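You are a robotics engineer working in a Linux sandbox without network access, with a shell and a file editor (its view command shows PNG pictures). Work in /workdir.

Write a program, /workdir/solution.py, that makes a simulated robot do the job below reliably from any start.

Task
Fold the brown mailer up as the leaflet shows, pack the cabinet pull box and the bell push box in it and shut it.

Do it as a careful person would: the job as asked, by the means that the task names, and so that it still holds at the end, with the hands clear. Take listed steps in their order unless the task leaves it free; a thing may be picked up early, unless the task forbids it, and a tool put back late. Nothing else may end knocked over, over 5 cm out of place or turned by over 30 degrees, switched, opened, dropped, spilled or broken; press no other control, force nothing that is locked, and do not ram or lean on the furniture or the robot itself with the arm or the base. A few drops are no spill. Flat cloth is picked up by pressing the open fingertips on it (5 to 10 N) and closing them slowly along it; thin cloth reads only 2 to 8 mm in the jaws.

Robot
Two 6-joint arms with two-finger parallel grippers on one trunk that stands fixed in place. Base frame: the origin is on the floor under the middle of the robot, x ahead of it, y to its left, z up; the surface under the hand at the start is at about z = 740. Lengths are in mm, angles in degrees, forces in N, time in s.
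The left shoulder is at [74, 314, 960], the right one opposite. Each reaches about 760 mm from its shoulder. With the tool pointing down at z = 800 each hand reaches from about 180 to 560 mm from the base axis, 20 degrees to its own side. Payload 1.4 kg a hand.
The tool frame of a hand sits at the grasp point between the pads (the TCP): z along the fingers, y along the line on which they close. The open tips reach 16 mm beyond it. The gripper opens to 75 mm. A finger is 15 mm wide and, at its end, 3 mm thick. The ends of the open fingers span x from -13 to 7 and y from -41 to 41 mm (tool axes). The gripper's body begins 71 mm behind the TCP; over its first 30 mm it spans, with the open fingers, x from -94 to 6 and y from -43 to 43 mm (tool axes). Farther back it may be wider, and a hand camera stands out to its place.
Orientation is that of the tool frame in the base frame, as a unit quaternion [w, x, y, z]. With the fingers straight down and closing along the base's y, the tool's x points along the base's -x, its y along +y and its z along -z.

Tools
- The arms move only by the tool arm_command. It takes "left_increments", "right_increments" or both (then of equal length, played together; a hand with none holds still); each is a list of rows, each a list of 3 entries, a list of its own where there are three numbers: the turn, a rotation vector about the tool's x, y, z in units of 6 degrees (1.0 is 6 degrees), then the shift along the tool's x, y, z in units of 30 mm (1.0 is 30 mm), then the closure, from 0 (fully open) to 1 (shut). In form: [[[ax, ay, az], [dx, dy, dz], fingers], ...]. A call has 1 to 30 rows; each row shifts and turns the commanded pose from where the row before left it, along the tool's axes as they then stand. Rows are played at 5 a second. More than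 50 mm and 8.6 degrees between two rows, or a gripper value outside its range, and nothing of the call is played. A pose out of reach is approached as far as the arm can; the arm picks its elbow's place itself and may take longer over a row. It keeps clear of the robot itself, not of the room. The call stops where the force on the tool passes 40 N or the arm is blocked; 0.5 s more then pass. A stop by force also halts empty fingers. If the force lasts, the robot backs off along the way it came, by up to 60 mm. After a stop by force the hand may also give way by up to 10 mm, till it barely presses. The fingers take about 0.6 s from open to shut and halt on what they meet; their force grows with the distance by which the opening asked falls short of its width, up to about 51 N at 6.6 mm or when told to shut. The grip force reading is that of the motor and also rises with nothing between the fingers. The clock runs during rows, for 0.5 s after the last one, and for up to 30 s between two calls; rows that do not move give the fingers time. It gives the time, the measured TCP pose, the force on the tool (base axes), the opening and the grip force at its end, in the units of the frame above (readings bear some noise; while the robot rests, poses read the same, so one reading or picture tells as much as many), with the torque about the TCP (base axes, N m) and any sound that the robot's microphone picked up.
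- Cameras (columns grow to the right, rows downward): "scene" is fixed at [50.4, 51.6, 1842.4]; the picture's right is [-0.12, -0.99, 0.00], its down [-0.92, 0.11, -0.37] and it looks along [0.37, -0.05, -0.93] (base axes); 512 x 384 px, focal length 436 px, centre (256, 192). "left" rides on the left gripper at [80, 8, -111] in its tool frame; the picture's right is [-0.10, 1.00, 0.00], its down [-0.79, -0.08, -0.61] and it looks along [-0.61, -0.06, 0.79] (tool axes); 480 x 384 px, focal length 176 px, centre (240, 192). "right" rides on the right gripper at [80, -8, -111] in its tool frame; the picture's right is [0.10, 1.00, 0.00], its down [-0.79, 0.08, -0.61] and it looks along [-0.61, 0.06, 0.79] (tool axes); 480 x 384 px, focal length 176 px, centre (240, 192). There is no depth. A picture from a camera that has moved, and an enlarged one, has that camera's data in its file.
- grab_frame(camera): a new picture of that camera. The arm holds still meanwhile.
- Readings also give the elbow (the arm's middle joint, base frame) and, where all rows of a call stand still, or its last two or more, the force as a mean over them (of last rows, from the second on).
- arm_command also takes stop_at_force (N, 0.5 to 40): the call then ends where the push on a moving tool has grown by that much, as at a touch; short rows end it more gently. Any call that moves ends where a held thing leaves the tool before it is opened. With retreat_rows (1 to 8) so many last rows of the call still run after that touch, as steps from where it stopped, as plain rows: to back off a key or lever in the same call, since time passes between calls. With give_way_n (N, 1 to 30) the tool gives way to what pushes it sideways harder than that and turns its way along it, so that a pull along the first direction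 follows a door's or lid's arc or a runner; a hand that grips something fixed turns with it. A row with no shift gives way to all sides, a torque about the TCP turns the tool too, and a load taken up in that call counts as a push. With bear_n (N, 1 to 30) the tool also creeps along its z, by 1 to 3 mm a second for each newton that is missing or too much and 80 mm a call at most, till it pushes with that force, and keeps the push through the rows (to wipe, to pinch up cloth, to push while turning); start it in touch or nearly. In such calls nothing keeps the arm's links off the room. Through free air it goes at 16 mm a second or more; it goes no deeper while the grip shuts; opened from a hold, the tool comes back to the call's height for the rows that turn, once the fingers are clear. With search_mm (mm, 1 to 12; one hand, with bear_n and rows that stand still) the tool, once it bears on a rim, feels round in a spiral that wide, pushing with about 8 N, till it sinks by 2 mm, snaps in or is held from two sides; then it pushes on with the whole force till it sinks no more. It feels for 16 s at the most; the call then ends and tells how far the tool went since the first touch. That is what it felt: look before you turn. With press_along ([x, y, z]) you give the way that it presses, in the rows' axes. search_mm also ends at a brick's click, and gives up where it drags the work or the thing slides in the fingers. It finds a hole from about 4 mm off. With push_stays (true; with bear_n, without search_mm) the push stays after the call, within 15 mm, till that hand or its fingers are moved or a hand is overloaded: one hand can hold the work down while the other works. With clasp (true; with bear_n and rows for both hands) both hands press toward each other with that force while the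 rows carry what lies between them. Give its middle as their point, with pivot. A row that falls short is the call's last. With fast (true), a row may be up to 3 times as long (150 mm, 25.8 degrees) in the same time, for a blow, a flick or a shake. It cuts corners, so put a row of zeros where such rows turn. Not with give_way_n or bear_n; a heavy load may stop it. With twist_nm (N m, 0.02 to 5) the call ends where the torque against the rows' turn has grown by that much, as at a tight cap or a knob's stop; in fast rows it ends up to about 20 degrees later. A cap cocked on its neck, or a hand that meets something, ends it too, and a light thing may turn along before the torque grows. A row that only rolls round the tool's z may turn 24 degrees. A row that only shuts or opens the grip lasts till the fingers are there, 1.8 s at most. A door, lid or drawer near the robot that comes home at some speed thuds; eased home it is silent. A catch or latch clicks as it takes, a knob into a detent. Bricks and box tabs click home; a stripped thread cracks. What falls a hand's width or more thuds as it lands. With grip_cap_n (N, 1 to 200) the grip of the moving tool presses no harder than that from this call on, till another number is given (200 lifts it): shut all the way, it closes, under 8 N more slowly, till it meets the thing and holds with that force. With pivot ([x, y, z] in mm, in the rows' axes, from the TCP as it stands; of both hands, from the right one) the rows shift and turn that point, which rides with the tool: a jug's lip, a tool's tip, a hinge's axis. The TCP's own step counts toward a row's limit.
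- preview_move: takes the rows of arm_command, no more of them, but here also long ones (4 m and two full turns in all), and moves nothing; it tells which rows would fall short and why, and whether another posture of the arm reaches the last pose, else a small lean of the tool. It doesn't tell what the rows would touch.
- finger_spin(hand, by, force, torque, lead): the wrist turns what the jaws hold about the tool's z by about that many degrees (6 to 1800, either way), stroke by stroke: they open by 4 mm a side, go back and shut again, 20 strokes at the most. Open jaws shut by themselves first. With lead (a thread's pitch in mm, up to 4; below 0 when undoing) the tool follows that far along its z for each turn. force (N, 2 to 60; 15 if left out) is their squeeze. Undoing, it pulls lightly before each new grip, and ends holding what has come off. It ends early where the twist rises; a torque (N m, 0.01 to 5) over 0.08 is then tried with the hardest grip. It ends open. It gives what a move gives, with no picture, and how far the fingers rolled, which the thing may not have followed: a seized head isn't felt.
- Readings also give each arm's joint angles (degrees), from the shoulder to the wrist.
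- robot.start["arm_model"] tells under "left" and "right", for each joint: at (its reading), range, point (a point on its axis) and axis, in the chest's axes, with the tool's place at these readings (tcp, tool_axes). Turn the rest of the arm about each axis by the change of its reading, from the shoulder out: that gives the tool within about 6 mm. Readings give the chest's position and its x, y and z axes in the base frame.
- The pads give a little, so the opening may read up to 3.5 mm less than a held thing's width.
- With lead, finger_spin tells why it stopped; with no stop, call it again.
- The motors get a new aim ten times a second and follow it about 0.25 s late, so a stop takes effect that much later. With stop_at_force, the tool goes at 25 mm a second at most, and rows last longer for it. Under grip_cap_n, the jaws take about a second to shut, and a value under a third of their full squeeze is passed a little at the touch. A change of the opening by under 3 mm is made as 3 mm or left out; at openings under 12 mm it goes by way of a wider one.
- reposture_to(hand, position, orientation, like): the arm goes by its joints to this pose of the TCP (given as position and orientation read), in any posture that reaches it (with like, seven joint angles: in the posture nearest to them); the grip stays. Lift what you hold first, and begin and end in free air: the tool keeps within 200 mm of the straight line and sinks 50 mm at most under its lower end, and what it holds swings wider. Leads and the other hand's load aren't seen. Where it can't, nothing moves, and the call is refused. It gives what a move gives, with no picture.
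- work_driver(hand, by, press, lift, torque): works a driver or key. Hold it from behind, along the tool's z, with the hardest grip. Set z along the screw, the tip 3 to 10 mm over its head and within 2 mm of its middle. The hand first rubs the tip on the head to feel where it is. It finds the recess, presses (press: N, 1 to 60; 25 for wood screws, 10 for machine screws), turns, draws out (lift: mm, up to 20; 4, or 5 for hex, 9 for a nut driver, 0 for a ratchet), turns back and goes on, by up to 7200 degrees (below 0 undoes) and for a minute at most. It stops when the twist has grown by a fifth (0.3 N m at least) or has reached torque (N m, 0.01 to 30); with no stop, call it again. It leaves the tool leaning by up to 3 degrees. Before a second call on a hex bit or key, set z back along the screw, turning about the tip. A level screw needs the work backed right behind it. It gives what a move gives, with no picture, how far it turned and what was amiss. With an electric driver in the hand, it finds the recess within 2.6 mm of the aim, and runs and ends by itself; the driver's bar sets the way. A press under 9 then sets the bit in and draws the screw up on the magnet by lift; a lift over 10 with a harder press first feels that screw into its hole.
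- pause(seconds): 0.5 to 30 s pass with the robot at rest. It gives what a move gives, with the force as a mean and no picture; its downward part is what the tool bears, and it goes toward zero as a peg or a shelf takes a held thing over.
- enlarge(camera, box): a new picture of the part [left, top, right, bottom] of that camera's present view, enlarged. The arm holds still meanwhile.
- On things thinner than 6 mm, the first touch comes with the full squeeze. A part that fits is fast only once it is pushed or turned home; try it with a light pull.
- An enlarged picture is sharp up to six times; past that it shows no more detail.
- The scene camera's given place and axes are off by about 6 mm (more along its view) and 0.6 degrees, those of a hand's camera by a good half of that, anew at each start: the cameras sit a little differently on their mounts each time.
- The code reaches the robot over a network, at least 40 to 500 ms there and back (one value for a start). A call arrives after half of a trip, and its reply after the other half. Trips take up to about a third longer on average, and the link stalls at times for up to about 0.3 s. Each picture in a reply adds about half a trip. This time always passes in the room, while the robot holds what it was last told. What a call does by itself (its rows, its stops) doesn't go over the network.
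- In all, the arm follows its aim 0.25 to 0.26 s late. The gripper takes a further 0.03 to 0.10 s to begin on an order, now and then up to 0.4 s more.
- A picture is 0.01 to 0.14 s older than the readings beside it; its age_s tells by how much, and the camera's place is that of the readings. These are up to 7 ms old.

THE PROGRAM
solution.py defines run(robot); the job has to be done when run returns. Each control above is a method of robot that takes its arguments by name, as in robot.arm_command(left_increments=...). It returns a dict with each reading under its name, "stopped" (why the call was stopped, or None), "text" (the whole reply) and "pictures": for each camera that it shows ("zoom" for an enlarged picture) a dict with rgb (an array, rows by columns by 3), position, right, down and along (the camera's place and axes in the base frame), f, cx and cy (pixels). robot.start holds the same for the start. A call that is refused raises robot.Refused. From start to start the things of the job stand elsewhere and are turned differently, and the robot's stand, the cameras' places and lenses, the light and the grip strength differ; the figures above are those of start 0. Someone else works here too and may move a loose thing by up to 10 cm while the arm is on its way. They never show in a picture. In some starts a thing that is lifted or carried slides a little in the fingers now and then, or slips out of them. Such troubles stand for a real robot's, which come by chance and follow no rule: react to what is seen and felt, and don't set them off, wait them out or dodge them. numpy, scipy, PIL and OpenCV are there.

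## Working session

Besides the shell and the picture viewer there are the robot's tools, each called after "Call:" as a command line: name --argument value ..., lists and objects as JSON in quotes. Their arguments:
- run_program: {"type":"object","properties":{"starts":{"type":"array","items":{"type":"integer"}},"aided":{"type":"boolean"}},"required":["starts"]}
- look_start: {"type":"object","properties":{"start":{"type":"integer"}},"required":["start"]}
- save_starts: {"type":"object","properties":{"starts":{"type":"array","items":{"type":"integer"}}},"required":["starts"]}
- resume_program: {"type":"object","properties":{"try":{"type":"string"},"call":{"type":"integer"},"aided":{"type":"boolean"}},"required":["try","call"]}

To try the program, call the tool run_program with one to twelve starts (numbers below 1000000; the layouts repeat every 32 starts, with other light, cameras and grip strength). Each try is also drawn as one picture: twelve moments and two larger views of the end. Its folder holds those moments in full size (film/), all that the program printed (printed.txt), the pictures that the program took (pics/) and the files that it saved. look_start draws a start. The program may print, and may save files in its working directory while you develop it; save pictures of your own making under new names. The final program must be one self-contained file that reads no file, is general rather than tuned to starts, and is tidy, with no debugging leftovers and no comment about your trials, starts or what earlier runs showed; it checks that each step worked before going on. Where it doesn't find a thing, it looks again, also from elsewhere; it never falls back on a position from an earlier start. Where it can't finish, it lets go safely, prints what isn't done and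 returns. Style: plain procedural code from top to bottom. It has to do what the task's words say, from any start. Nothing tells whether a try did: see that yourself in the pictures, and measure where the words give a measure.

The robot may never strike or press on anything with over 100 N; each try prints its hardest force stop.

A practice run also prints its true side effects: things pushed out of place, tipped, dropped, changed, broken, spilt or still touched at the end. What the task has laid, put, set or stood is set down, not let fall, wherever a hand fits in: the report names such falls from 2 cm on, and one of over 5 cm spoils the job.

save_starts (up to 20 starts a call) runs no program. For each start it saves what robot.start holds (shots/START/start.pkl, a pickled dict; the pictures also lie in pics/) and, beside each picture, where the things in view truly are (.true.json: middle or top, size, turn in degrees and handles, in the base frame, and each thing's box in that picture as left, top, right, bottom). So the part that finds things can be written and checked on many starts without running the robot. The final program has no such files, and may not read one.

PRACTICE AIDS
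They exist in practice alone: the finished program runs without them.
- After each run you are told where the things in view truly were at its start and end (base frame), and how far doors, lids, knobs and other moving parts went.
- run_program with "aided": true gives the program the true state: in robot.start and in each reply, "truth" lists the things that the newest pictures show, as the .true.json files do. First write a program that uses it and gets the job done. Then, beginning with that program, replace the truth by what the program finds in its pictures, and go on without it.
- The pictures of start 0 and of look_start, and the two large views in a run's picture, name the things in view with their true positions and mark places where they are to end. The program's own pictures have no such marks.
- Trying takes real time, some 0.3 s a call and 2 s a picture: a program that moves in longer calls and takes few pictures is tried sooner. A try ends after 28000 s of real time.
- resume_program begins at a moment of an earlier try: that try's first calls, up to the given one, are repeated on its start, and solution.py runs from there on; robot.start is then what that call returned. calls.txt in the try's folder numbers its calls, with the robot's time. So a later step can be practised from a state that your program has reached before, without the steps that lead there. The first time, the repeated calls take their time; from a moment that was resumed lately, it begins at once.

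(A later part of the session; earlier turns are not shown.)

```bash
cd /workdir; sed -n 1,520p dev/job.py
```

```text
# ---------------------------------------------------------------- small moves
def approach(hand, T, grip, check=True):
    """Goes to a pose near the mailer and makes sure that the mailer is still where it was."""
    reach_for(hand, T, grip, 2 * check)
    if check:
        glance(hand)


def pinch(hand, what, thinnest=0.8):
    move({hand: aim(hand)}, grip=1, rest=4, grip_cap_n=200)
    show(hand, 'pinch')
    if not thinnest < last[hand + '_finger_gap'] < 14:
        raise Hitch(f'{what} was missed')


def ease(hand):
    move({hand: aim(hand)}, push={hand: 0 * UP})


def check_way(hand, most):
    if np.linalg.norm(apply(aim(hand), TIP) - apply(tool_pose(hand), TIP)) > most:
        raise Hitch(f'the {hand} hand is held up')


def bear_down(hand, force):
    """Presses down with the force, or with a little less if the arm takes that for being blocked."""
    try:
        move({hand: aim(hand)}, push={hand: -force * UP}, rest=2)
    except Hitch:
        move({hand: aim(hand)}, push={hand: -0.75 * force * UP}, rest=2)


def hold(hand, R, x, y):
    """Presses the shut fingers on the mailer's floor."""
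    approach(hand, at(hand, R, [x, y, 90]), 1)
    move({hand: at(hand, R, [x, y, 8])}, step=15, rest=1)
    move({hand: at(hand, R, [x, y, 1])}, step=4)
    bear_down(hand, 20)


def let_go(hand, height=100):
    ease(hand)
    move({hand: shifted(aim(hand), height * UP)}, step=20)


def back_off():
    """Sets down what is carried, lets go and draws both hands back along their fingers."""
    for hand in HANDS:
        for _ in range(3):
            try:
                ease(hand)
                if len(arms[hand]['load']) and last[hand + '_finger_gap'] > 12:
                    drop = apply(aim(hand), TIP)[2] - TABLE - 10
                    move({hand: shifted(aim(hand), -drop * UP)}, step=5, stop_at_force=8)
            except Hitch:
                pass
            try:
                arms[hand]['load'] = np.zeros((0, 4))
                move({hand: aim(hand)}, gap=min(75, last[hand + '_finger_gap'] + 18), rest=2)
                T = aim(hand)
                if T[2, 3] < TABLE + 200 and clearance(hand, [arms[hand]['q']])[0] < 40:
                    move({hand: shifted(T, -55 * T[:3, 2] + 10 * UP)}, step=12)
                break
            except Hitch:
                pass


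def see_to(what, done, step, tries=4):
    """Repeats a step, with a new look each time, till it is seen to be done."""
    for _ in range(tries):
        if done():
            return
        mark(what)
        try:
            step()
            look()
        except Hitch as why:
            print(f'{what}: {why}')
            dbg(True, 'HITCH', why)
            recover()
    if not done():
        raise Unfinished(what)


def recover():
    for _ in range(3):
        try:
            back_off()
            return look()
        except Hitch:
            pass
    raise Unfinished("the arms can't get clear")


# ---------------------------------------------------------------- making room
def room(M):
    """Least distance of the flat blank at M from the things on the table and from the robot."""
    rim = np.c_[apply(M, RIM_AT[::4]), np.zeros(len(RIM_AT[::4]))]
    return min(rim[:, 0].min() - 120, *(gap_to_block(rim, *block).min() for block in things.values()))


def first_clear(places, balls):
    """The first of some poses of the mailer that keeps the balls that go with it off the leaflet, else the clearest."""
    spare = lambda M: min(gap_to_block(balls(M), *things[part]).min() for part in ('foot', 'face'))
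    return max((table_pose(*place) for place in places), key=lambda M: min(spare(M), 14))


def choose_places():
    """Where the mailer is worked on at each stage, within the arms' reach and clear of the leaflet, and where the boxes wait."""
    def right_arm(*poses):
        return lambda M: np.vstack([arm_balls('right', joints_for('right', at('right', R, p, frame=M)), 0) for R, p in poses])
    world['flat'] = first_clear([(410 - k, 110 + 18 * k, -56 + 2 * k) for k in range(5)],
                                lambda M: np.c_[apply(M, RIM_AT), 0 * RIM_PANEL])
    world['left'] = table_pose(430, 10, -90)
    world['right'] = first_clear([(430, 10 + 15 * k, -90 - 5.5 * k) for k in range(4)], right_arm(
        (slant(180, 33), (256, -30, 1)), (slant(160, 45), (161, 106, 46)), (slant(160, 45), (129, 92, 21))))
    world['lid'] = first_clear([(442 - 9 * k, 10 - 4 * k, -92 - k) for k in range(3)], right_arm((slant(180, 20, 0), (170, 70, 135))))
    world['cabinet pull box'] = table_pose(380, world['flat'][1, 3] + 410, 0, TABLE + 10)
    world['bell push box'] = table_pose(340, -430, 0, TABLE + 10)
    dbg(True, 'places', [(*world[k][:2, 3].round().tolist(), round(yaw_of(world[k]))) for k in ('flat', 'right', 'lid')])


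def presser(hand, point):
    """Pose of shut fingers standing on a point, leaning back toward their shoulder the farther off it is."""
    away = point[:2] - [60, -300 * SIDE[hand]]
    dip = max(np.interp(np.linalg.norm(away), [330, 560, 680], [80, 55, 38]), np.interp(point[0], [300, 380], [78, 38]))
    R = slant(np.degrees(np.arctan2(away[1], away[0])), dip, -60 * SIDE[hand])
    return pose(R, point - R @ TIP)


def drag(tracks, force, check):
    """Presses a finger of each hand on the first point of its track and draws it along the track."""
    place = lambda k, up=0: {h: presser(h, track[k] + up * UP) for h, track in tracks.items()}
    for hand in tracks:
        arms[hand]['tip'] = TIP
    swing(place(0, 70), grip=1, rest=2)
    check()
    move(place(0, 6), step=15, rest=1)
    move(place(0), step=4, push={h: -force * UP for h in tracks}, rest=1)
    for k in range(1, 6):
        pull = {h: track[k] - track[k - 1] for h, track in tracks.items()}
        move(place(k), step=10, push={h: 0.55 * force * v / max(np.linalg.norm(v), 5) - force * UP for h, v in pull.items()})
    move({h: aim(h) for h in tracks}, push={h: 0 * UP for h in tracks})
    move({h: shifted(aim(h), 70 * UP) for h in tracks}, step=15)


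def drag_blank():
    """Slides and turns the flat blank one stroke toward its place, about its middle and clear of the other things."""
    middle = twist([0, 55, 0, 0, 0, 0])
    start, goal = world['M'] @ middle, world['flat'] @ middle
    turn = rotvec(goal[:3, :3] @ start[:3, :3].T)[2]
    way_to = lambda end: [between(start, end, s) @ inv(middle) for s in np.linspace(0, 1, 6)]

    def cost(end):
        tight = np.maximum(min(15, room(world['M']), room(world['flat'])) - np.array([room(M) for M in way_to(end)[1:]]), 0).sum()
        left, unturned = apart(end, goal)
        return 6 * tight + left * (0.3 if unturned > 1 else 1) + 3 * unturned + 3 * max(apart(start, end)[0] - 170, 0)
    ends = [pose(rot(UP, np.clip(turn, -most, most)) @ start[:3, :3], goal[:3, 3] + shift)
            for most in (50, 25, 0) for shift in grid((0, -40, 40), (0, 50, -50, -100, -160), [0])]
    way = way_to(min(ends, key=cost))
    spots = np.array([(x, y, 0.5) for x, y in [(0, 0), (0, 95), (0, 185), (0, -95), (60, 190), (-60, 190), (0, 275)]
                      + [(s * x, y) for s in (1, -1) for x, y in ((135, 0), (203, 0), (120, 92), (120, -92), (60, 95), (60, -95))]])
    tracks = np.array([apply(M, spots) for M in way])
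    reach = {h: np.linalg.norm(tracks[..., :2] - [60, -300 * SIDE[h]], axis=-1) for h in HANDS}
    strain = {h: np.maximum(np.abs(reach[h] - 400) - 70, 0).max(0) + 2 * np.maximum(310 - tracks[..., 0], 0).max(0) for h in HANDS}
    across = (tracks[:, :, None, 1] - tracks[:, None, :, 1]).min(0)
    total = strain['left'][:, None] + strain['right'] + 3 * np.maximum(190 - across, 0) - 0.1 * np.minimum(across, 320)
    picks = np.unravel_index(total.argmin(), total.shape)
    dbg(True, 'drag', way[-1][:2, 3].round(), round(yaw_of(way[-1])), spots[picks[0]][:2], spots[picks[1]][:2], round(total.min()))
    drag({h: tracks[:, k] for h, k in zip(HANDS, picks)}, 7, lambda: glance('right'))


def blank_placed():
    shift, turn = apart(world['M'], world['flat'])
    return shift < 18 and turn < 5


# ---------------------------------------------------------------- handling the two boxes
def hand_for(name):
    return 'left' if ITEMS[name][0] == 'teal' else 'right'


def check_item(hand, name):
    """Looks at a box from the hand that is about to take it."""
    before = things[name][0]
    if not fit_item([take(hand)], name, before, 130):
        raise Hitch(f'the {name} is not where it was')
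    where()
    shift, turn = apart(before, things[name][0])
    return shift < 25 and min(turn, 180 - turn) < 15


def item_grip(P, way, lean, along=0):
    """Tool pose with the jaws across a box at P, its camera toward one end or the other (way) and leaning from there."""
    R = rot([0, 1, 0], lean) @ axes([0, 0, -1], x=[1, 0, 0])
    return pose(rot(UP, way) @ P[:3, :3], P[:3, 3]) @ pose(R, [along, 0, -1] - R @ TIP)


def best_grip(hand, name, put, leans):
    """The way and lean that suit both the box's place and the goal, and the degrees that they leave the joints."""
    def margin(way, lean):
        poses = item_grip(things[name][0], way, lean), put(lean)
        return min(posture(hand, shifted(T, up * UP))[1] for T in poses for up in (0, 70))
    way, lean = max([(way, lean) for way in (0, 180) for lean in leans], key=lambda o: min(20, margin(*o)) - abs(o[1]) / 10)
    return way, lean, margin(way, lean)


def pick(hand, name, way, lean):
    """Takes a box in a light grip; gives the tool's pose."""
    half = ITEMS[name][1]
    before = things[name][0]
    reach_for(hand, shifted(item_grip(before, way, lean), 70 * UP), 0)
    if not check_item(hand, name):
        raise Hitch(f'the {name} has been moved')
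    T = item_grip(things[name][0], way + 180 * (apart(before, things[name][0])[1] > 90), lean)
    move({hand: shifted(T, 25 * UP)}, step=20, rest=1)
    settle(hand)
    move({hand: T}, step=10, rest=1)
    move({hand: T}, grip=1, rest=6, grip_cap_n=15)
    check_load(hand, name)
    ends = apply(inv(T) @ things.pop(name)[0], grid(np.linspace(-1, 1, 6) * (half[0] - 10), [-12, 12], [0]))
    arms[hand]['load'] = np.c_[ends, np.full(len(ends), 12)]
    return T


def check_load(hand, name):
    show(hand, 'load')
    if not 15 < last[hand + '_finger_gap'] < 2 * ITEMS[name][1][1] + 6:
        raise Hitch(f'the {name} is not in the fingers')


def release(hand, gap):
    move({hand: aim(hand)}, gap=gap, rest=3)
    arms[hand]['load'] = np.zeros((0, 4))


def refind(name):
    """Looks for a box from above the place where it should be, then everywhere."""
    hand = hand_for(name)
    spot = things[name][0] if name in things else world[name]
    reach_for(hand, presser(hand, spot[:3, 3] + 190 * UP), 0)
    if not fit_item([take(hand)], name, spot, 130):
        find_item(name)
    where()


def park(name):
    """Sets a box aside, out of the blank's way; one beyond reach is first drawn nearer."""
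    hand = hand_for(name)
    refind(name)
    put = lambda lean: item_grip(world[name], 180, lean)
    way, lean, margin = best_grip(hand, name, put, (0, -12, 12, 24))
    dbg(True, 'park', name, way, lean, round(margin))
    if margin < 6:
        top = things[name][0][:3, 3] + 10 * UP
        pull = 130 * unit([*([200, -330 * SIDE[hand]] - top[:2]), 0])
        drag({hand: [top + s * pull for s in np.linspace(0, 1, 6)]}, 6, lambda: None)
        things[name] = (shifted(things[name][0], pull), things[name][1])
    else:
        T = pick(hand, name, way, lean)
        move({hand: [shifted(T, 16 * UP), shifted(put(lean), 16 * UP)]}, step=18)
        move({hand: put(lean)}, step=6, rest=1)
        release(hand, 75)
        move({hand: shifted(put(lean), 80 * UP)}, step=20)
    refind(name)


def parked(name):
    return name in things and np.linalg.norm((things[name][0] - world[name])[:2, 3]) < 45


def in_mailer(name):
    """Where a box lies in the mailer frame, if it lies in the mailer."""
    if name in things:
        spot = (inv(world['M']) @ things[name][0])[:3, 3]
        if (np.abs(spot[:2]) < [75, 50]).all():
            return spot


def look_inside(*names):
    reach_for('right', at('right', slant(130, 70, -100), [7, -41, 114]), 0)
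    views = [take('right')]
    for name in names:
        if not fit_item(views, name, shifted(world['M'], 12 * UP), 70):
            find_item(name)
    where()


def pack(name, spot, tilt):
    """Sets a box on the mailer's floor, the hand leaning away from the lid."""
    hand, half = hand_for(name), ITEMS[name][1]
    refind(name)
    height = 1.5 + half[1] * np.sin(np.radians(tilt)) + 9 * np.cos(np.radians(tilt))
    put = lambda lean: at(hand, leaning(tilt, lean), [*spot, height])
    way, lean, margin = best_grip(hand, name, put, (0, 10, 20, 30))
    if margin < 3:
        return park(name)
    T = pick(hand, name, way, lean)
    B, back = put(lean), own(hand, [0, -np.tan(np.radians(tilt)), 1])
    move({hand: shifted(T, 90 * UP)}, step=20)
    swing({hand: shifted(B, 60 * back + 30 * UP)})
    check_load(hand, name)
    move({hand: shifted(B, 30 * UP)}, step=15, rest=1)
    settle(hand)
    move({hand: B}, step=5, push={hand: -2 * UP}, rest=1)
    show(hand, 'down')
    release(hand, 2 * half[1] + 7)
    move({hand: shifted(B, 90 * back)}, step=12, push={hand: 0 * UP})
    swing({hand: rest_pose(hand)}, grip=0)
    look_inside(name, *(other for other in ITEMS if in_mailer(other) is not None))


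def leaning(tilt, lean):
    """Tool pointing down, tilted away from the lid and leaning to its own side."""
    return rot([1, 0, 0], tilt) @ rot([0, 1, 0], lean) @ axes([0, 0, -1], x=[1, 0, 0])


def push_bell_box(end):
    """Pushes the bell push box forward to Y = end with a finger behind it."""
    x, start, _ = in_mailer('bell push box')
    behind = min(start + 38, 48)
    place = lambda y, z: at('right', leaning(28, 15), [x, y, z])
    approach('right', place(behind - 25, 90), 1)
    move({'right': place(behind, 30)}, step=15, rest=1)
    settle('right')
    move({'right': [place(behind, 12), place(end + 30, 12)]}, step=4, rest=2)
    settle('right')
    show('right', 'slid')
    move({'right': [place(end + 35, 17), place(end + 2, 100)]}, step=15)
    look_inside('bell push box')


def draw_bell_box(end):
    """Draws the bell push box back to Y = end with a finger on its top, while the left hand holds the mailer."""
    x, start, _ = in_mailer('bell push box')
    place = lambda y, z: at('right', leaning(12, 30), [max(x, 10), y + 8, z])
    approach('left', astride_side('left', 110), 0.6)
    move({'left': astride_side('left', 52)}, step=15, rest=1)
    settle('left')
    pinch('left', 'the side wall', 5)
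    bear_down('left', 10)
    approach('right', place(start - 10, 100), 1, check=False)
    move({'right': place(start, 30)}, step=15, rest=1)
    settle('right')
    move({'right': place(start, 21)}, step=4, push={'right': -5 * UP}, rest=1)
    move({'right': place(end, 21)}, step=4, push={'right': own('right', [0, 3.5, -5])}, rest=2)
    show('right', 'slid')
    ease('right')
    move({'right': shifted(aim('right'), own('right', [50, -18, 100]))}, step=15)
    ease('left')
    move({'left': aim('left')}, grip=0.6, rest=2)
    let_go('left', 70)
    swing({'left': rest_pose('left')}, grip=0)
    look_inside(*ITEMS)


# ---------------------------------------------------------------- front and back wall
def crease_torque(angle, length=190):
    """N mm that a crease takes while it is being bent to that angle."""
    return (13 * min(1, angle / 15) + 0.36 * angle) * 4.0 * length / 190


def prise(hand, panel, hinge, out, length, camera, lean, top=45):
    """Bends a flat panel up a little: one finger bears behind its crease, the other lifts its edge."""
    out, hinge = np.array([*out, 0.0]), np.array([*hinge, 1.5])
    gap = min(75, length + 11)
    camera = np.array([*camera, 0.0])
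    flat = rot(np.cross(UP, camera), lean) @ axes([0, 0, -1], x=camera)
    heel = np.array([7, -np.sign(flat[:, 1] @ out) * gap / 2, 15])
    place = lambda a, up=0: at(hand, rot(np.cross(out, UP), a) @ flat, hinge + (length + 5 - gap) * out + up * UP, heel)
    bear = lambda share: heel * [1, share * SIDE[hand], 1]
    approach(hand, place(-4, 60), 1 - gap / 75)
    move({hand: place(-4, 5)}, step=15, rest=2)
    settle(hand)
    arms[hand]['tip'] = bear(0)
    move({hand: place(-4, -1)}, step=3)
    move({hand: place(-4, -2)}, push={hand: -8 * UP}, rest=1)
    show(hand, 'touch')
    arms[hand]['tip'] = bear(0.4)
    move({hand: place(-4, -3)}, push={hand: -18 * UP}, rest=1)
    move({hand: aim(hand)}, grip=1, rest=6, grip_cap_n=12)
    show(hand, 'edge')
    arms[hand]['tip'] = bear(1)
    if last[hand + '_finger_gap'] < length - 14:
        raise Hitch(f'the edge of the {panel} was missed')
    move({hand: place(top, -2)}, turn=3, rest=1)
    folds[panel] = 18
    show(hand, 'prised')
    move({hand: aim(hand)}, grip=0, rest=2)
    ease(hand)
    move({hand: place(top / 2, 60)}, step=15)


def slide_under(hand, R, start, end, height):
    """Sets the shut fingers down beside a bent panel and slides them under its edge."""
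    approach(hand, at(hand, R, [*start, 32]), 1, check=False)
    move({hand: at(hand, R, [*start, 8])}, step=15, rest=1)
    settle(hand)
    move({hand: [at(hand, R, [*start, height]), at(hand, R, [*end, height])]}, step=6, rest=1)
    show(hand, 'under')
    check_way(hand, 13)


def raise_front():
    """Pushes the front wall over till it nearly lies on the floor, so that it springs back upright."""
    if folds['front'] < 15:
        return prise('left', 'front', (30, -HALF_Y), (0, -1), 66.2, (1, 0), 20, 52 - folds['front'] / 2)

    def spot(a, off=5):
        r, x, heading, dip = (np.interp(a, [25, 45, 65, 90, 115, 140], v) for v in (
            [55, 53, 47, 41, 42, 46], [62, 58, 54, 50, 50, 50], [113, 113, 124, 138, 138, 138], [33, 33, 40, 52, 55, 57]))
        c, s = np.cos(np.radians(a)), np.sin(np.radians(a))
        T = at('right', slant(heading, dip), [x, -(HALF_Y + r * c + off * s), max(1.5, r * s - off * c)])
        return T, own('right', [0, s, c]) * crease_torque(a) / r
    hold('left', slant(180, 58), 10, 25)
    if folds['front'] < 35:
        slide_under('right', slant(113, 33), (65, -146), (65, np.interp(folds['front'], [15, 22], [-122, -116])), 2.5)
    else:
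        approach('right', spot(folds['front'] - 10, 45)[0], 1, check=False)
    for a in (25, 45, 65, 90, 115, 140):
        if a > folds['front']:
            move({'right': spot(a)[0]}, step=8, turn=4, push={'right': spot(a)[1]})
            show('right', a)
            check_way('right', 26)
    move({'right': at('right', slant(138, 59), [50, -14, 17])}, step=6, push={'right': -15 * UP}, rest=40)
    show('right', 'pressed')
    move({'right': at('right', slant(138, 56), [50, -45, 46])}, step=10, push={'right': 0 * UP})
    move({'right': [at('right', slant(138, 55), p) for p in ([50, -85, 46], [60, -110, 90])]}, step=15)
    let_go('left')
    folds.update({'front': 88, 'left front ear': -25, 'right front ear': -25})


def wing_grip(a, bend=None, depth=114):
    """The left hand's hold on the lid's wing while the back wall stands at angle a."""
    if bend is None:
        bend = np.interp(a, [0, 30, 60, 90, 115, 145], [30, 25, 15, -5, -22, -36])
    F = panel_frames({'back': a, 'right wing': bend})['right wing']
    heading = np.interp(world['flat'][1, 3], [110, 182], [191, 195])
    return at('left', F[:3, :3] @ slant(heading, 0), apply(F, [depth, 192, 0]))


def raise_back():
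    """Takes the lid by its wing and swings it with the back wall far over the floor, so that they stay up."""
    start = folds['back'] * (folds['back'] > 12)
    if not start and folds['left wing'] < 6:
        return prise('left', 'left wing', (87.1, 190), (1, 0), 57.1, (0, -1), 34)
    hold('right', slant(146, 50, 60), 52, -8)
    grip = wing_grip(start, folds['left wing'] if start else None)
    before = shifted(grip, own('left', [42, 0, 0]))
    approach('left', shifted(before, 60 * UP), 0.62, check=False)
    move({'left': shifted(before, 6 * UP)}, step=15, rest=1)
    settle('left')
    move({'left': [before, grip]}, step=6, rest=1)
    pinch('left', "the lid's wing")
    for a in range(17, 90, 14):
        if a - 7 > start:
            normal = own('left', [0, -np.sin(np.radians(a)), np.cos(np.radians(a))])
            move({'left': [wing_grip(a - 7), wing_grip(a)]}, step=14, turn=4, push={'left': normal * crease_torque(a) / 80})
    show('left', 'upright')
    move({'left': aim('left')}, push={'left': -6 * UP})
    folds['back'] = 90
    let_go('right', 30)
    move({'right': at('right', slant(146, 50, 60), [135, -35, 90])}, step=20)
    swing({'right': rest_pose('right')})
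    move({'left': [wing_grip(a) for a in np.arange(95.5, 149, 6.5)]}, step=10, turn=4, rest=10)
    show('left', 'over')
    move({'left': [wing_grip(a) for a in (135, 120, 105, 90, 78)]}, step=14, turn=4, push={'left': -2 * UP})
    ease('left')
    move({'left': aim('left')}, grip=0.3, rest=2)
    move({'left': wing_grip(78, None, 175)}, step=15)
    folds.update({'back': 70, 'left wing': 0})


def front_grip(hand, lift=0, frame=None):
    F = panel_frames({'front': folds['front']})['front']
    return at(hand, F[:3, :3] @ axes([-0.4, 1, 0], x=[1, 0, 0]), apply(F, [55, -HALF_Y - 42 - lift, 0]), frame=frame)


def front_margin(hand, goal):
    """Degrees that the joints have to spare when the hand brings the mailer to the goal."""
    return min(posture(hand, front_grip(hand, lift, M))[1] for M in (world['M'], goal) for lift in (0, 70))


def take_front(hand, goal):
    """Pinches the front wall and slides the mailer by it to the goal."""
    if front_margin(hand, goal) < min(6, front_margin(OTHER[hand], goal) - 3):
        take_front(OTHER[hand], goal)
        leave_front(OTHER[hand])
        look()
    approach(hand, front_grip(hand, 70), 0.45)
    move({hand: front_grip(hand)}, step=15, rest=1)
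    settle(hand)
    pinch(hand, 'the front wall')
    start, way = world['M'], []
    if max(apart(start, goal) / np.array([8, 3])) > 1:
        for s in np.linspace(0, 1, 7)[1:]:
            world['M'] = pose(between(start, goal, s)[:3, :3], between(start, goal, s * s)[:3, 3])
            way.append(front_grip(hand))
        move({hand: way}, step=15, turn=4, rest=1)


def lean_front(hand, angle, force=12):
    """Holds the mailer down by its front wall, which stands at the given angle."""
    folds['front'] = angle
    along = own(hand, [0, np.cos(np.radians(angle)), -np.sin(np.radians(angle))])
    move({hand: aim(hand)}, push={hand: -force / 2 * UP})
    move({hand: front_grip(hand)}, step=6, turn=4, push={hand: force * along}, rest=1)
    show(hand, 'lean')
    follow(hand, front_grip(hand))
    move({hand: front_grip(hand)})


def follow(hand, grip):
    """Moves the believed place of the mailer by as much as the hand that grips it is off its grip."""
    world['M'] = shifted(world['M'], (apply(tool_pose(hand), TIP) - apply(grip, TIP)) * [1, 1, 0])


def leave_front(hand):
```

```bash
cd /workdir; sed -n 520,970p dev/job.py
```

```text
def leave_front(hand):
    ease(hand)
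    move({hand: aim(hand)}, grip=0.5, rest=2)
    move({hand: front_grip(hand, 80)}, step=20)


def bring_to(place):
    hand = 'right' if yaw_of(world['M']) > -95 else 'left'
    take_front(hand, world[place])
    lean_front(hand, 87)
    leave_front(hand)


def stands_at(place):
    shift, turn = apart(world['M'], world[place])
    return shift < 16 and turn < 4.5


# ---------------------------------------------------------------- ears and sides
def fold_ear(hand, wall):
    """Sweeps an ear round till it lies against its wall, so that it springs back square."""
    back, turned = wall == 'back', 0.7 * (-90 - yaw_of(world[hand]))

    def spot(e, out=0, up=0):
        if back:
            stands = np.interp(e, [-20, 25, 90, 135, 175], [folds[wall], *[min(folds[wall] + 10, 80)] * 2, 65, 54])
            reach, height = np.interp(e, [20, 66, 130], [49, 42, 40]), np.interp(e, [0, 66, 130], [15, 17, 25])
            R = slant(*(np.interp(e, [40, 130], v) for v in ([160, 120 + turned], [45, 50], [90, 107])))
        else:
            stands, reach, height = folds[wall], 40, -30
            R = slant(np.interp(e, [-20, 40], [170, 150]) + turned, 60, np.interp(e, [-20, 60], [20, 90]))
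        F = panel_frames({wall: stands, f'right {wall} ear': e})[f'right {wall} ear']
        return at(hand, R, apply(F, [94.9 + reach + out, np.sign(height) * HALF_Y + height, -5]) + up * UP), own(hand, F[:3, 2])
    rests = folds[f'{hand} {wall} ear']
    first = min(30, rests) - 22
    approach(hand, spot(first, 28, 35)[0] if back else spot(first, 5, 80)[0], 1, check=False)
    move({hand: spot(first)[0]}, step=15)
    show(hand, 'behind')
    for e in range(33 * int(first > -15), 166, 33):
        force = (2.6 if back else 1.6) * (e > rests + 20)
        move({hand: [spot(e - 16)[0], spot(e)[0]]}, step=10, turn=5, push={hand: spot(e)[1] * force})
        settle(hand, within=7, tries=2, most=4)
        show(hand, f'ear {e}')
    move({hand: spot(175)[0]}, step=5, rest=10)
    show(hand, wall + ' ear')
    arms[hand]['trim'] = np.zeros(6)
    move({hand: [spot(130)[0], spot(100)[0], spot(70)[0]]}, step=12, push={hand: 0 * UP})
    move({hand: spot(70, 0, 70)[0]}, step=20)
    folds[f'{hand} {wall} ear'] = 92


def open_ears(hand):
    return [wall for wall in ('back', 'front') if folds[f'{hand} {wall} ear'] < 80]


def fold_ears(hand):
    holder, walls = OTHER[hand], open_ears(hand)
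    take_front(holder, world[hand])
    lean_front(holder, 74)
    for wall in walls:
        follow(holder, front_grip(holder))
        fold_ear(hand, wall)
    swing({hand: rest_pose(hand)})
    lean_front(holder, 87)
    leave_front(holder)


def side_home(hand):
    return folds[hand + ' outer'] > 80


def hold_back_ear(hand):
    """Takes a back ear between the fingers and presses it down, which stands the back wall upright."""
    def grip(wall, ear, up=0):
        F = panel_frames({'back': wall, 'right back ear': ear})['right back ear']
        R = F[:3, :3] @ panel_frames({'back': 90, 'right back ear': 90})['right back ear'][:3, :3].T
        return at(hand, R @ slant(90, 42, 0), apply(F, [94.9 + 38, HALF_Y + 30, 0]) + up * UP)
    wall, ear = folds['back'], folds[hand + ' back ear']
    approach(hand, grip(wall, ear, 70), 0.5)
    move({hand: grip(wall, ear)}, step=15, rest=1)
    settle(hand)
    pinch(hand, 'the ear')
    move({hand: aim(hand)}, push={hand: -5 * UP})
    move({hand: grip(89, 90)}, step=4, turn=3, push={hand: -10 * UP})
    bear_down(hand, 15)
    show(hand, 'upright')
    folds.update({'back': 90, hand + ' back ear': 90})


def side_frame(outer, top=0, inner=0):
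    return panel_frames({'right outer': outer, 'right top': top, 'right inner': inner})['right inner']


def over_side(dip, tilt=22):
    """Tool pointing inward and down at a side, leaning away from the lid."""
    return slant(180, dip) @ rot([0, 1, 0], -tilt)


def lift_side(hand):
    """Tips the mailer up by its front wall, slides a finger under a side and lifts that, so that it stays half way up."""
    def under(outer, reach, off):
        F = side_frame(outer, 3, 2)
        return at(hand, over_side(33, 0), apply(F, [172 + reach, -30, -off])), own(hand, F[:3, 2])
    holder = OTHER[hand]
    take_front(holder, world[hand])
    move({holder: front_grip(holder, 32)}, step=8, rest=1)
    show(holder, 'tipped')
    slide_under(hand, over_side(33, 0), (256, -30), (218, -30), 4)
    move({hand: under(10, 46, 14)[0], holder: front_grip(holder)}, step=6, rest=1)
    lean_front(holder, 87)
    for *way, force in ((25, 46, 9, 1.5), (50, 44, 4, 1.5), (74, 42, 3, 1.5), (40, 46, 6, 0), (32, 86, 16, 0)):
        T, normal = under(*way)
        move({hand: T}, step=10, push={hand: normal * force}, rest=1)
        show(hand, f'lift {way}')
    folds[hand + ' outer'] = 34
    swing({hand: rest_pose(hand)})
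    leave_front(holder)


def stand_side(hand):
    """Stands a curled side upright by its outer wall, with one finger behind that and the other over the curl."""
    rests = folds[hand + ' outer']
    for k, outer in enumerate((rests - 14, rests, (rests + 90) / 2, 89)):
        R, F = over_side(max(25, outer - 45)), panel_frames({'right outer': outer})['right outer']
        lower = np.array([1.5, -np.sign(R[2, 1] - R[0, 1]) * 75 / 2, 15])
        T = at(hand, R, apply(F, [HALF_X + np.interp(outer, [50, 90], [46, 38]), -22, -3]), lower)
        if k == 0:
            approach(hand, shifted(T, -45 * T[:3, 2]), 0, check=False)
            arms[hand]['tip'] = lower * [1, SIDE[hand], 1]
        move({hand: T}, step=8, turn=3, push={hand: own(hand, F[:3, 2]) * 0.7 * k}, rest=1)
        show(hand, f'stand {outer:.0f}', arms[hand]['tip'])


def roll_side(hand):
    """Rolls a side over the ears between the open fingers and squeezes it together."""
    def place(outer, top, inner, reach, dip, clear):
        tip, R = apply(side_frame(outer, top, inner), [172 + reach, -22, -3]), over_side(dip)
        inside = apply(inv(side_frame(outer)), tip)[2]
        gap = min(75, (inside + clear) / np.cos(np.radians(outer - dip)))
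        upper = np.array([1.5, np.sign(R[2, 1] - R[0, 1]) * gap / 2, 15])
        return at(hand, R, tip, upper), gap, upper * [1, SIDE[hand], 1]
    rests = [folds[f'{hand} {part}'] for part in ('outer', 'top', 'inner')]
    ways = [(89, 97, 14, 40, 58, 4, 4), (88, 98, 38, 44, 72, 4, 3), (87, 97, 56, 46, 82, 3, 2), (87, 95, 68, 44, 90, 3, 0)]
    if rests[1] + rests[2] > 40:
        stand_side(hand)
        ways = [(90, 78, 10, 42, 48, 1, 2.5)] + [(*way[:5], 1, way[6]) for way in ways]
    else:
        T, gap, _ = place(rests[0] - 12, *rests[1:], 46, 33, 28)
        approach(hand, T, 1 - gap / 75, check=False)
        ways = [(rests[0] + 6, 2, 2, 46, 33, 30, 1.5), (62, 4, 3, 44, 33, 40, 1.5), (80, 5, 4, 40, 33, 40, 2),
                (90, 14, 9, 38, 33, 26, 4.5), (90, 42, 8, 38, 34, 10, 4), (90, 72, 8, 38, 40, 5, 3.5)] + ways
        ways = [(*np.maximum(way[:3], rests), *way[3:]) for way in ways]
    for *way, force in ways:
        T, gap, arms[hand]['tip'] = place(*way)
        move({hand: T}, step=8, turn=3, gap=gap, push={hand: own(hand, side_frame(*way[:3])[:3, 2]) * force}, rest=1)
        show(hand, f'roll {np.round(way[:3])}', arms[hand]['tip'])
    arms[hand]['tip'] = TIP
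    move({hand: aim(hand)}, gap=32, rest=1)
    move({hand: astride_side(hand, 13, 89)}, step=5, rest=1)
    move({hand: astride_side(hand, 13)}, step=1.5, gap=12, rest=1)
    move({hand: astride_side(hand, 13)}, grip=1, rest=6, grip_cap_n=200)
    show(hand, 'squeeze')
    if not 6 < last[hand + '_finger_gap'] < 12:
        raise Hitch(f"the {hand} side won't close")
    follow(hand, astride_side(hand, 13))
    folds.update({f'{hand} {part}': 90 for part in ('outer', 'top', 'inner', 'front ear', 'back ear')}, front=90, back=90)


def astride_side(hand, z, x=95, y=-18):
    return at(hand, over_side(90), [x, y, z])


def seat_side(hand):
    """Squeezes a rolled side, draws its inner wall down till its tabs click and presses on its top."""
    world[hand + ' pressed'] = world.get(hand + ' pressed', 0) + 1
    move({hand: aim(hand)}, gap=26, rest=2)
    move({hand: astride_side(hand, 24)}, step=10, rest=1)
    move({hand: aim(hand)}, grip=1, rest=5, grip_cap_n=200)
    move({hand: aim(hand)}, grip=1, rest=3, grip_cap_n=10)
    for force in (6, 11, 15, 19):
        if not clicked():
            move({hand: astride_side(hand, 20)}, push={hand: -force * UP}, rest=2)
            show(hand, f'draw {force}')
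    ease(hand)
    move({hand: aim(hand)}, gap=28, rest=2)
    move({hand: astride_side(hand, 80, y=-8)}, step=12)
    move({hand: aim(hand)}, gap=4, rest=3)
    settle(hand)
    for force in (6, 15):
        move({hand: astride_side(hand, 71, y=-8)}, step=3, push={hand: -force * UP}, rest=2)
    show(hand, 'seat')
    let_go(hand, 50)


def clicked():
    return sum(sound.count('click') for sound in sounds) >= 2


def close_side(hand):
    """Rolls a side in and seats it while the other hand holds the mailer down."""
    holder = OTHER[hand]
    by_front = side_home(holder)
    if by_front:
        take_front(holder, world[hand])
        lean_front(holder, 88, 15)
    else:
        if not (stands_at(hand) and 85 < folds['front'] < 90.7):
            bring_to(hand)
            look()
        hold_back_ear(holder)
    sounds.clear()
    roll_side(hand)
    seat_side(hand)
    swing({hand: rest_pose(hand)})
    if by_front:
        leave_front(holder)
    else:
        ease(holder)
        move({holder: aim(holder)}, grip=0.5, rest=2)
        let_go(holder)


def fold_side(hand):
    """Does what a side needs next; one that stands rolled in without having clicked is pressed down again."""
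    if side_home(hand):
        approach(hand, astride_side(hand, 110), 0.6)
        move({hand: astride_side(hand, 75)}, step=15, rest=1)
        settle(hand)
        seat_side(hand)
    elif open_ears(hand):
        fold_ears(hand)
    elif folds[hand + ' outer'] < 20:
        lift_side(hand)
    else:
        world[hand + ' pressed'] = 0
        close_side(hand)


def side_seated(hand):
    return side_home(hand) and (clicked() or world.get(hand + ' pressed', 0) >= 3)


# ---------------------------------------------------------------- the lid
def lid_frame(lid, flap=None):
    return panel_frames({'back': 90, 'lid': lid, 'flap': flap or 0})['lid' if flap is None else 'flap']


def straddle(hand, x, front, behind, lid=None):
    """Fingers from the side astride the lid, their tips x from its middle and so far before and behind it."""
    F = lid_frame(folds['lid'] if lid is None else lid)
    R = F[:3, :3] @ rot(UP, 20) @ axes([-1, 0, 0], x=[0, -1, 0])
    return at(hand, R, apply(F, [x, 196, (front + behind) / 2]))


def follow_wing(hand, path):
    for angle, reach, force in path:
        c, s = np.cos(np.radians(angle)), np.sin(np.radians(angle))
        front, behind = reach * s - 3 * c - 2.5 * (angle < 80), np.interp(angle, [85, 110], [-9, -2.5])
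        push = own(hand, lid_frame(folds['lid'])[:3, :3] @ [-s, 0, max(c, 0)]) * force
        move({hand: straddle(hand, 87.1 + reach * c + 3 * s, front, behind)}, step=8, gap=front - behind, push={hand: push}, rest=1)


def clamp_wing(hand, check):
    """Folds a wing over between the opening fingers and squeezes it flat on the lid."""
    path = [step for step in ((15, 44, 2), (40, 42, 3), (65, 40, 3), (90, 40, 3), (115, 38, 3), (138, 36, 2))
            if step[0] > folds[hand + ' wing'] - 10]
    behind = min(-14, folds[hand + ' wing'] - 10)
    front = behind if path[0][0] < 50 else 34
    approach(hand, straddle(hand, 170, front, behind), 1 - (front - behind) / 75, check)
    move({hand: straddle(hand, 137 + (behind + 14) / 3, front, behind)}, step=15, rest=1)
    settle(hand)
    follow_wing(hand, path)
    move({hand: straddle(hand, 57, 4.5, -1.5)}, step=3, gap=6, push={hand: 0 * UP})
    pinch(hand, 'the wing', 3.5)
    folds[hand + ' wing'] = 175


def free_wing(hand):
    follow_wing(hand, [(140, 36, 0), (115, 39, 0), (90, 41, 0)])
    move({hand: straddle(hand, 135, 40, -9)}, step=15)
    folds[hand + ' wing'] = 100


def flap_grip(flap, x=65):
    """The right hand's hold on the tuck flap from the side."""
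    F = lid_frame(folds['lid'], flap)
    return at('right', F[:3, :3] @ rot(UP, 9) @ axes([-1, 0, 0], x=[0, -1, 0]), apply(F, [x, 268.6, 0]))


def fold_flap():
    """Pinches the tuck flap and turns it square; it springs half way back."""
    start = folds['flap']
    approach('right', flap_grip(start, 115), 0.55, check=False)
    for x in (92, 65):
        move({'right': flap_grip(start, x)}, step=10, rest=1)
        settle('right')
    pinch('right', 'the tuck flap')
    move({'right': [flap_grip(a) for a in np.linspace(start, 87, 9)[1:]]}, step=8, turn=4, rest=16)
    show('right', 'flap')
    move({'right': [flap_grip(a) for a in (75, 64, 52)]}, step=8, turn=4, rest=1)
    move({'right': aim('right')}, gap=30, rest=2)
    move({'right': flap_grip(52, 120)}, step=15)
    folds['flap'] = 48


def crease_lid():
    """Tips the clamped lid most of the way down and lets it come back, so that it rests leaning forward."""
    tipped = lambda angles: {'left': [straddle('left', 57, 4.5, -1.5, a) for a in angles]}
    move(tipped(np.linspace(folds['lid'], 55, 8)[1:]), step=8, turn=3, push={'left': -6 * UP}, rest=8)
    show('left', 'tipped')
    move(tipped((45, 35, 26)), step=8, turn=3, push={'left': -3 * UP})
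    ease('left')
    folds['lid'] = 26


def lid_ready():
    return min(folds['left wing'], folds['right wing']) > 90 and folds['flap'] > 36 and folds['lid'] > 17


def ready_lid():
    """With the left hand clamping its wing on the lid, folds the flap and the other wing, then creases the lid."""
    upright = folds['lid'] < 12 and folds['flap'] < 25
    if upright:
        take_front('right', world['lid'])
        lean_front('right', 90)
        look(['left'])
    clamp_wing('left', not upright)
    move({'left': aim('left')}, push={'left': -10 * UP})
    if upright:
        leave_front('right')
    look(['right'])
    if folds['flap'] <= 36:
        fold_flap()
    if folds['right wing'] <= 90:
        clamp_wing('right', False)
        move({'right': aim('right')}, rest=6)
        free_wing('right')
    look(['right'])
    if folds['flap'] > 36 and folds['right wing'] > 90 and folds['lid'] <= 17:
        swing({'right': rest_pose('right')})
        crease_lid()
    ease('left')
    free_wing('left')


def astride_lid(point, finger, gap, dip):
    """The right hand's pose with its lower (1) or upper (-1) fingertip at a point, pointing toward the lid's hinge."""
    return at('right', leaning(90 - dip, 28), point, [5, finger * gap / 2, 15])


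def on_lid(lid, dip):
    return astride_lid(apply(lid_frame(lid), [8, 247.6 - 32, -2.5]), -1, 75, dip)


def press_lid(start, force):
    """Presses the lid home with one finger of the right hand."""
    arms['right'].update(tip=np.array([5, -75 / 2, 15]), trim=np.zeros(6))
    move({'right': on_lid(start, 68)}, step=3, gap=75, rest=2)
    move({'right': [on_lid((start + 90) / 2, 72), on_lid(90, 75)]}, step=5, push={'right': -4 * UP}, rest=2)
    move({'right': aim('right')}, push={'right': -force * UP}, rest=15)
    show('right', 'home')
    ease('right')
    move({'right': shifted(aim('right'), own('right', [0, -20, 70]))}, step=8)
    folds.update(lid=90, flap=90)


def tuck_lid():
    """Lowers the lid with one finger on it and one guiding the flap in, while the left hand backs the mailer."""
    lid, flap = folds['lid'], folds['flap']
    stop = lambda y, z: at('left', slant(180, 38, 0), [-3, y, z])
    nudge = lambda lid, flap: astride_lid(apply(lid_frame(lid, flap), [8, 247.6 + 32, -2.5]), 1, 37, 55)
    approach('right', shifted(nudge(lid, flap), 45 * UP), 1 - 37 / 75)
    arms['right']['tip'] = np.array([5, 37 / 2, 15])
    move({'right': shifted(nudge(lid, flap), 8 * UP)}, step=12, rest=1)
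    settle('right')
    first = np.maximum((lid, flap), (47, 56))
    move({'right': [nudge(*w) for w in np.linspace((lid, flap), first, 4)]}, step=6, push={'right': -1 * UP}, rest=1)
    lid, flap = first
    folds.update(lid=lid, flap=flap)
    approach('left', stop(90, 100), 1, check=False)
    move({'left': stop(76, 52)}, step=12, rest=1)
    settle('left')
    move({'left': stop(68, 52)}, step=3, rest=1, push={'left': own('left', [0, -1, 0])})
    for goal, force, down in (((48, 72), 3, 0), ((50, 88), 5, 1), ((52, 103), 6, 2), ((55, 115), 7, 3), ((62, 115), 7, 3), ((69, 112), 6, 3)):
        way = np.linspace((lid, flap), np.maximum(goal, first), 3)[1:]
        lid, flap = way[-1]
        push = own('right', lid_frame(lid, flap)[:3, 2]) * force - down * UP
        move({'right': [nudge(*w) for w in way], 'left': [aim('left')] * 2}, step=5, rest=1,
             push={'right': push, 'left': -0.8 * push * [1, 1, 0]})
        settle('right', within=3, tries=2, most=4)
        show('right', f'tuck {goal}')
    move({'right': nudge(72, 104), 'left': aim('left')}, step=3, push={'right': -3 * UP, 'left': 0 * UP}, rest=1)
    press_lid(74, 10)
    move({'left': [stop(80, 60), stop(85, 120)]}, step=15)


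def shut_lid():
    """Does what the lid needs next."""
    if folds['lid'] > 72 and folds['flap'] > 80:
        approach('right', shifted(on_lid(folds['lid'], 68), 40 * UP), 0)
        press_lid(folds['lid'] - 3, 18)
    elif lid_ready():
        tuck_lid()
    else:
        ready_lid()


# ---------------------------------------------------------------- the job
def do_job():
    teal, red = ITEMS
    if 'flat' not in world:
        take_stock()
        choose_places()
    if 'calibrated' not in world:
        for name in ITEMS:
            see_to(f'set the {name} aside', lambda: parked(name), lambda: park(name), 5)
        see_to('move the blank within reach', blank_placed, drag_blank, 14)
        see_to('calibrate the arms', lambda: world.get('calibrated'), lambda: world.update(calibrated=calibrate(7, 4)))
    if 'walls' not in world:
        loose.update(['left wing', 'front', 'left front ear', 'right front ear'])
        if folds['front'] < 3:
            see_to('lift the wing', lambda: folds['left wing'] > 6, raise_back, 6)
        see_to('raise the front wall', lambda: folds['front'] > 80, raise_front, 8)
        loose.update(['back', 'lid', 'left back ear', 'right back ear'])
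        see_to('raise the back wall', lambda: folds['back'] > 60, raise_back)
        world['walls'] = True
        see_to('square the mailer up', lambda: stands_at('right'), lambda: bring_to('right'))
    for hand in ('right', 'left'):
        see_to(f'fold the {hand} ears in', lambda: not open_ears(hand), lambda: fold_ears(hand))
    for hand in ('right', 'left'):
        if not world.get(hand + ' seated'):
            loose.add(hand + ' outer')
            see_to(f'lift the {hand} side', lambda: folds[hand + ' outer'] > 20, lambda: lift_side(hand))
    for hand in ('right', 'left'):
        if not world.get(hand + ' seated'):
            sounds.clear()
            loose.update([hand + ' top', hand + ' inner', hand + ' wing'])
            see_to(f'roll the {hand} side in', lambda: side_seated(hand), lambda: fold_side(hand), 7)
            world[hand + ' seated'] = True
            hold_fast(f'{hand} {part}' for part in ('outer', 'top', 'inner', 'front ear', 'back ear'))
    hold_fast(['front', 'back'])
    see_to(f'pack the {red}', lambda: in_mailer(red) is not None, lambda: pack(red, (10, 0), 10), 6)
    if in_mailer(teal) is None:
        see_to('make room beside it', lambda: in_mailer(red)[1] < -17, lambda: push_bell_box(-24))
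    see_to(f'pack the {teal}', lambda: in_mailer(teal) is not None, lambda: pack(teal, (-4, 32), 24), 6)
    see_to('make room for the flap', lambda: in_mailer(red)[1] > -23, lambda: draw_bell_box(-13))
    loose.add('flap')
    see_to('shut the lid', lambda: folds['lid'] > 86 and folds['flap'] > 80, shut_lid, 8)
```

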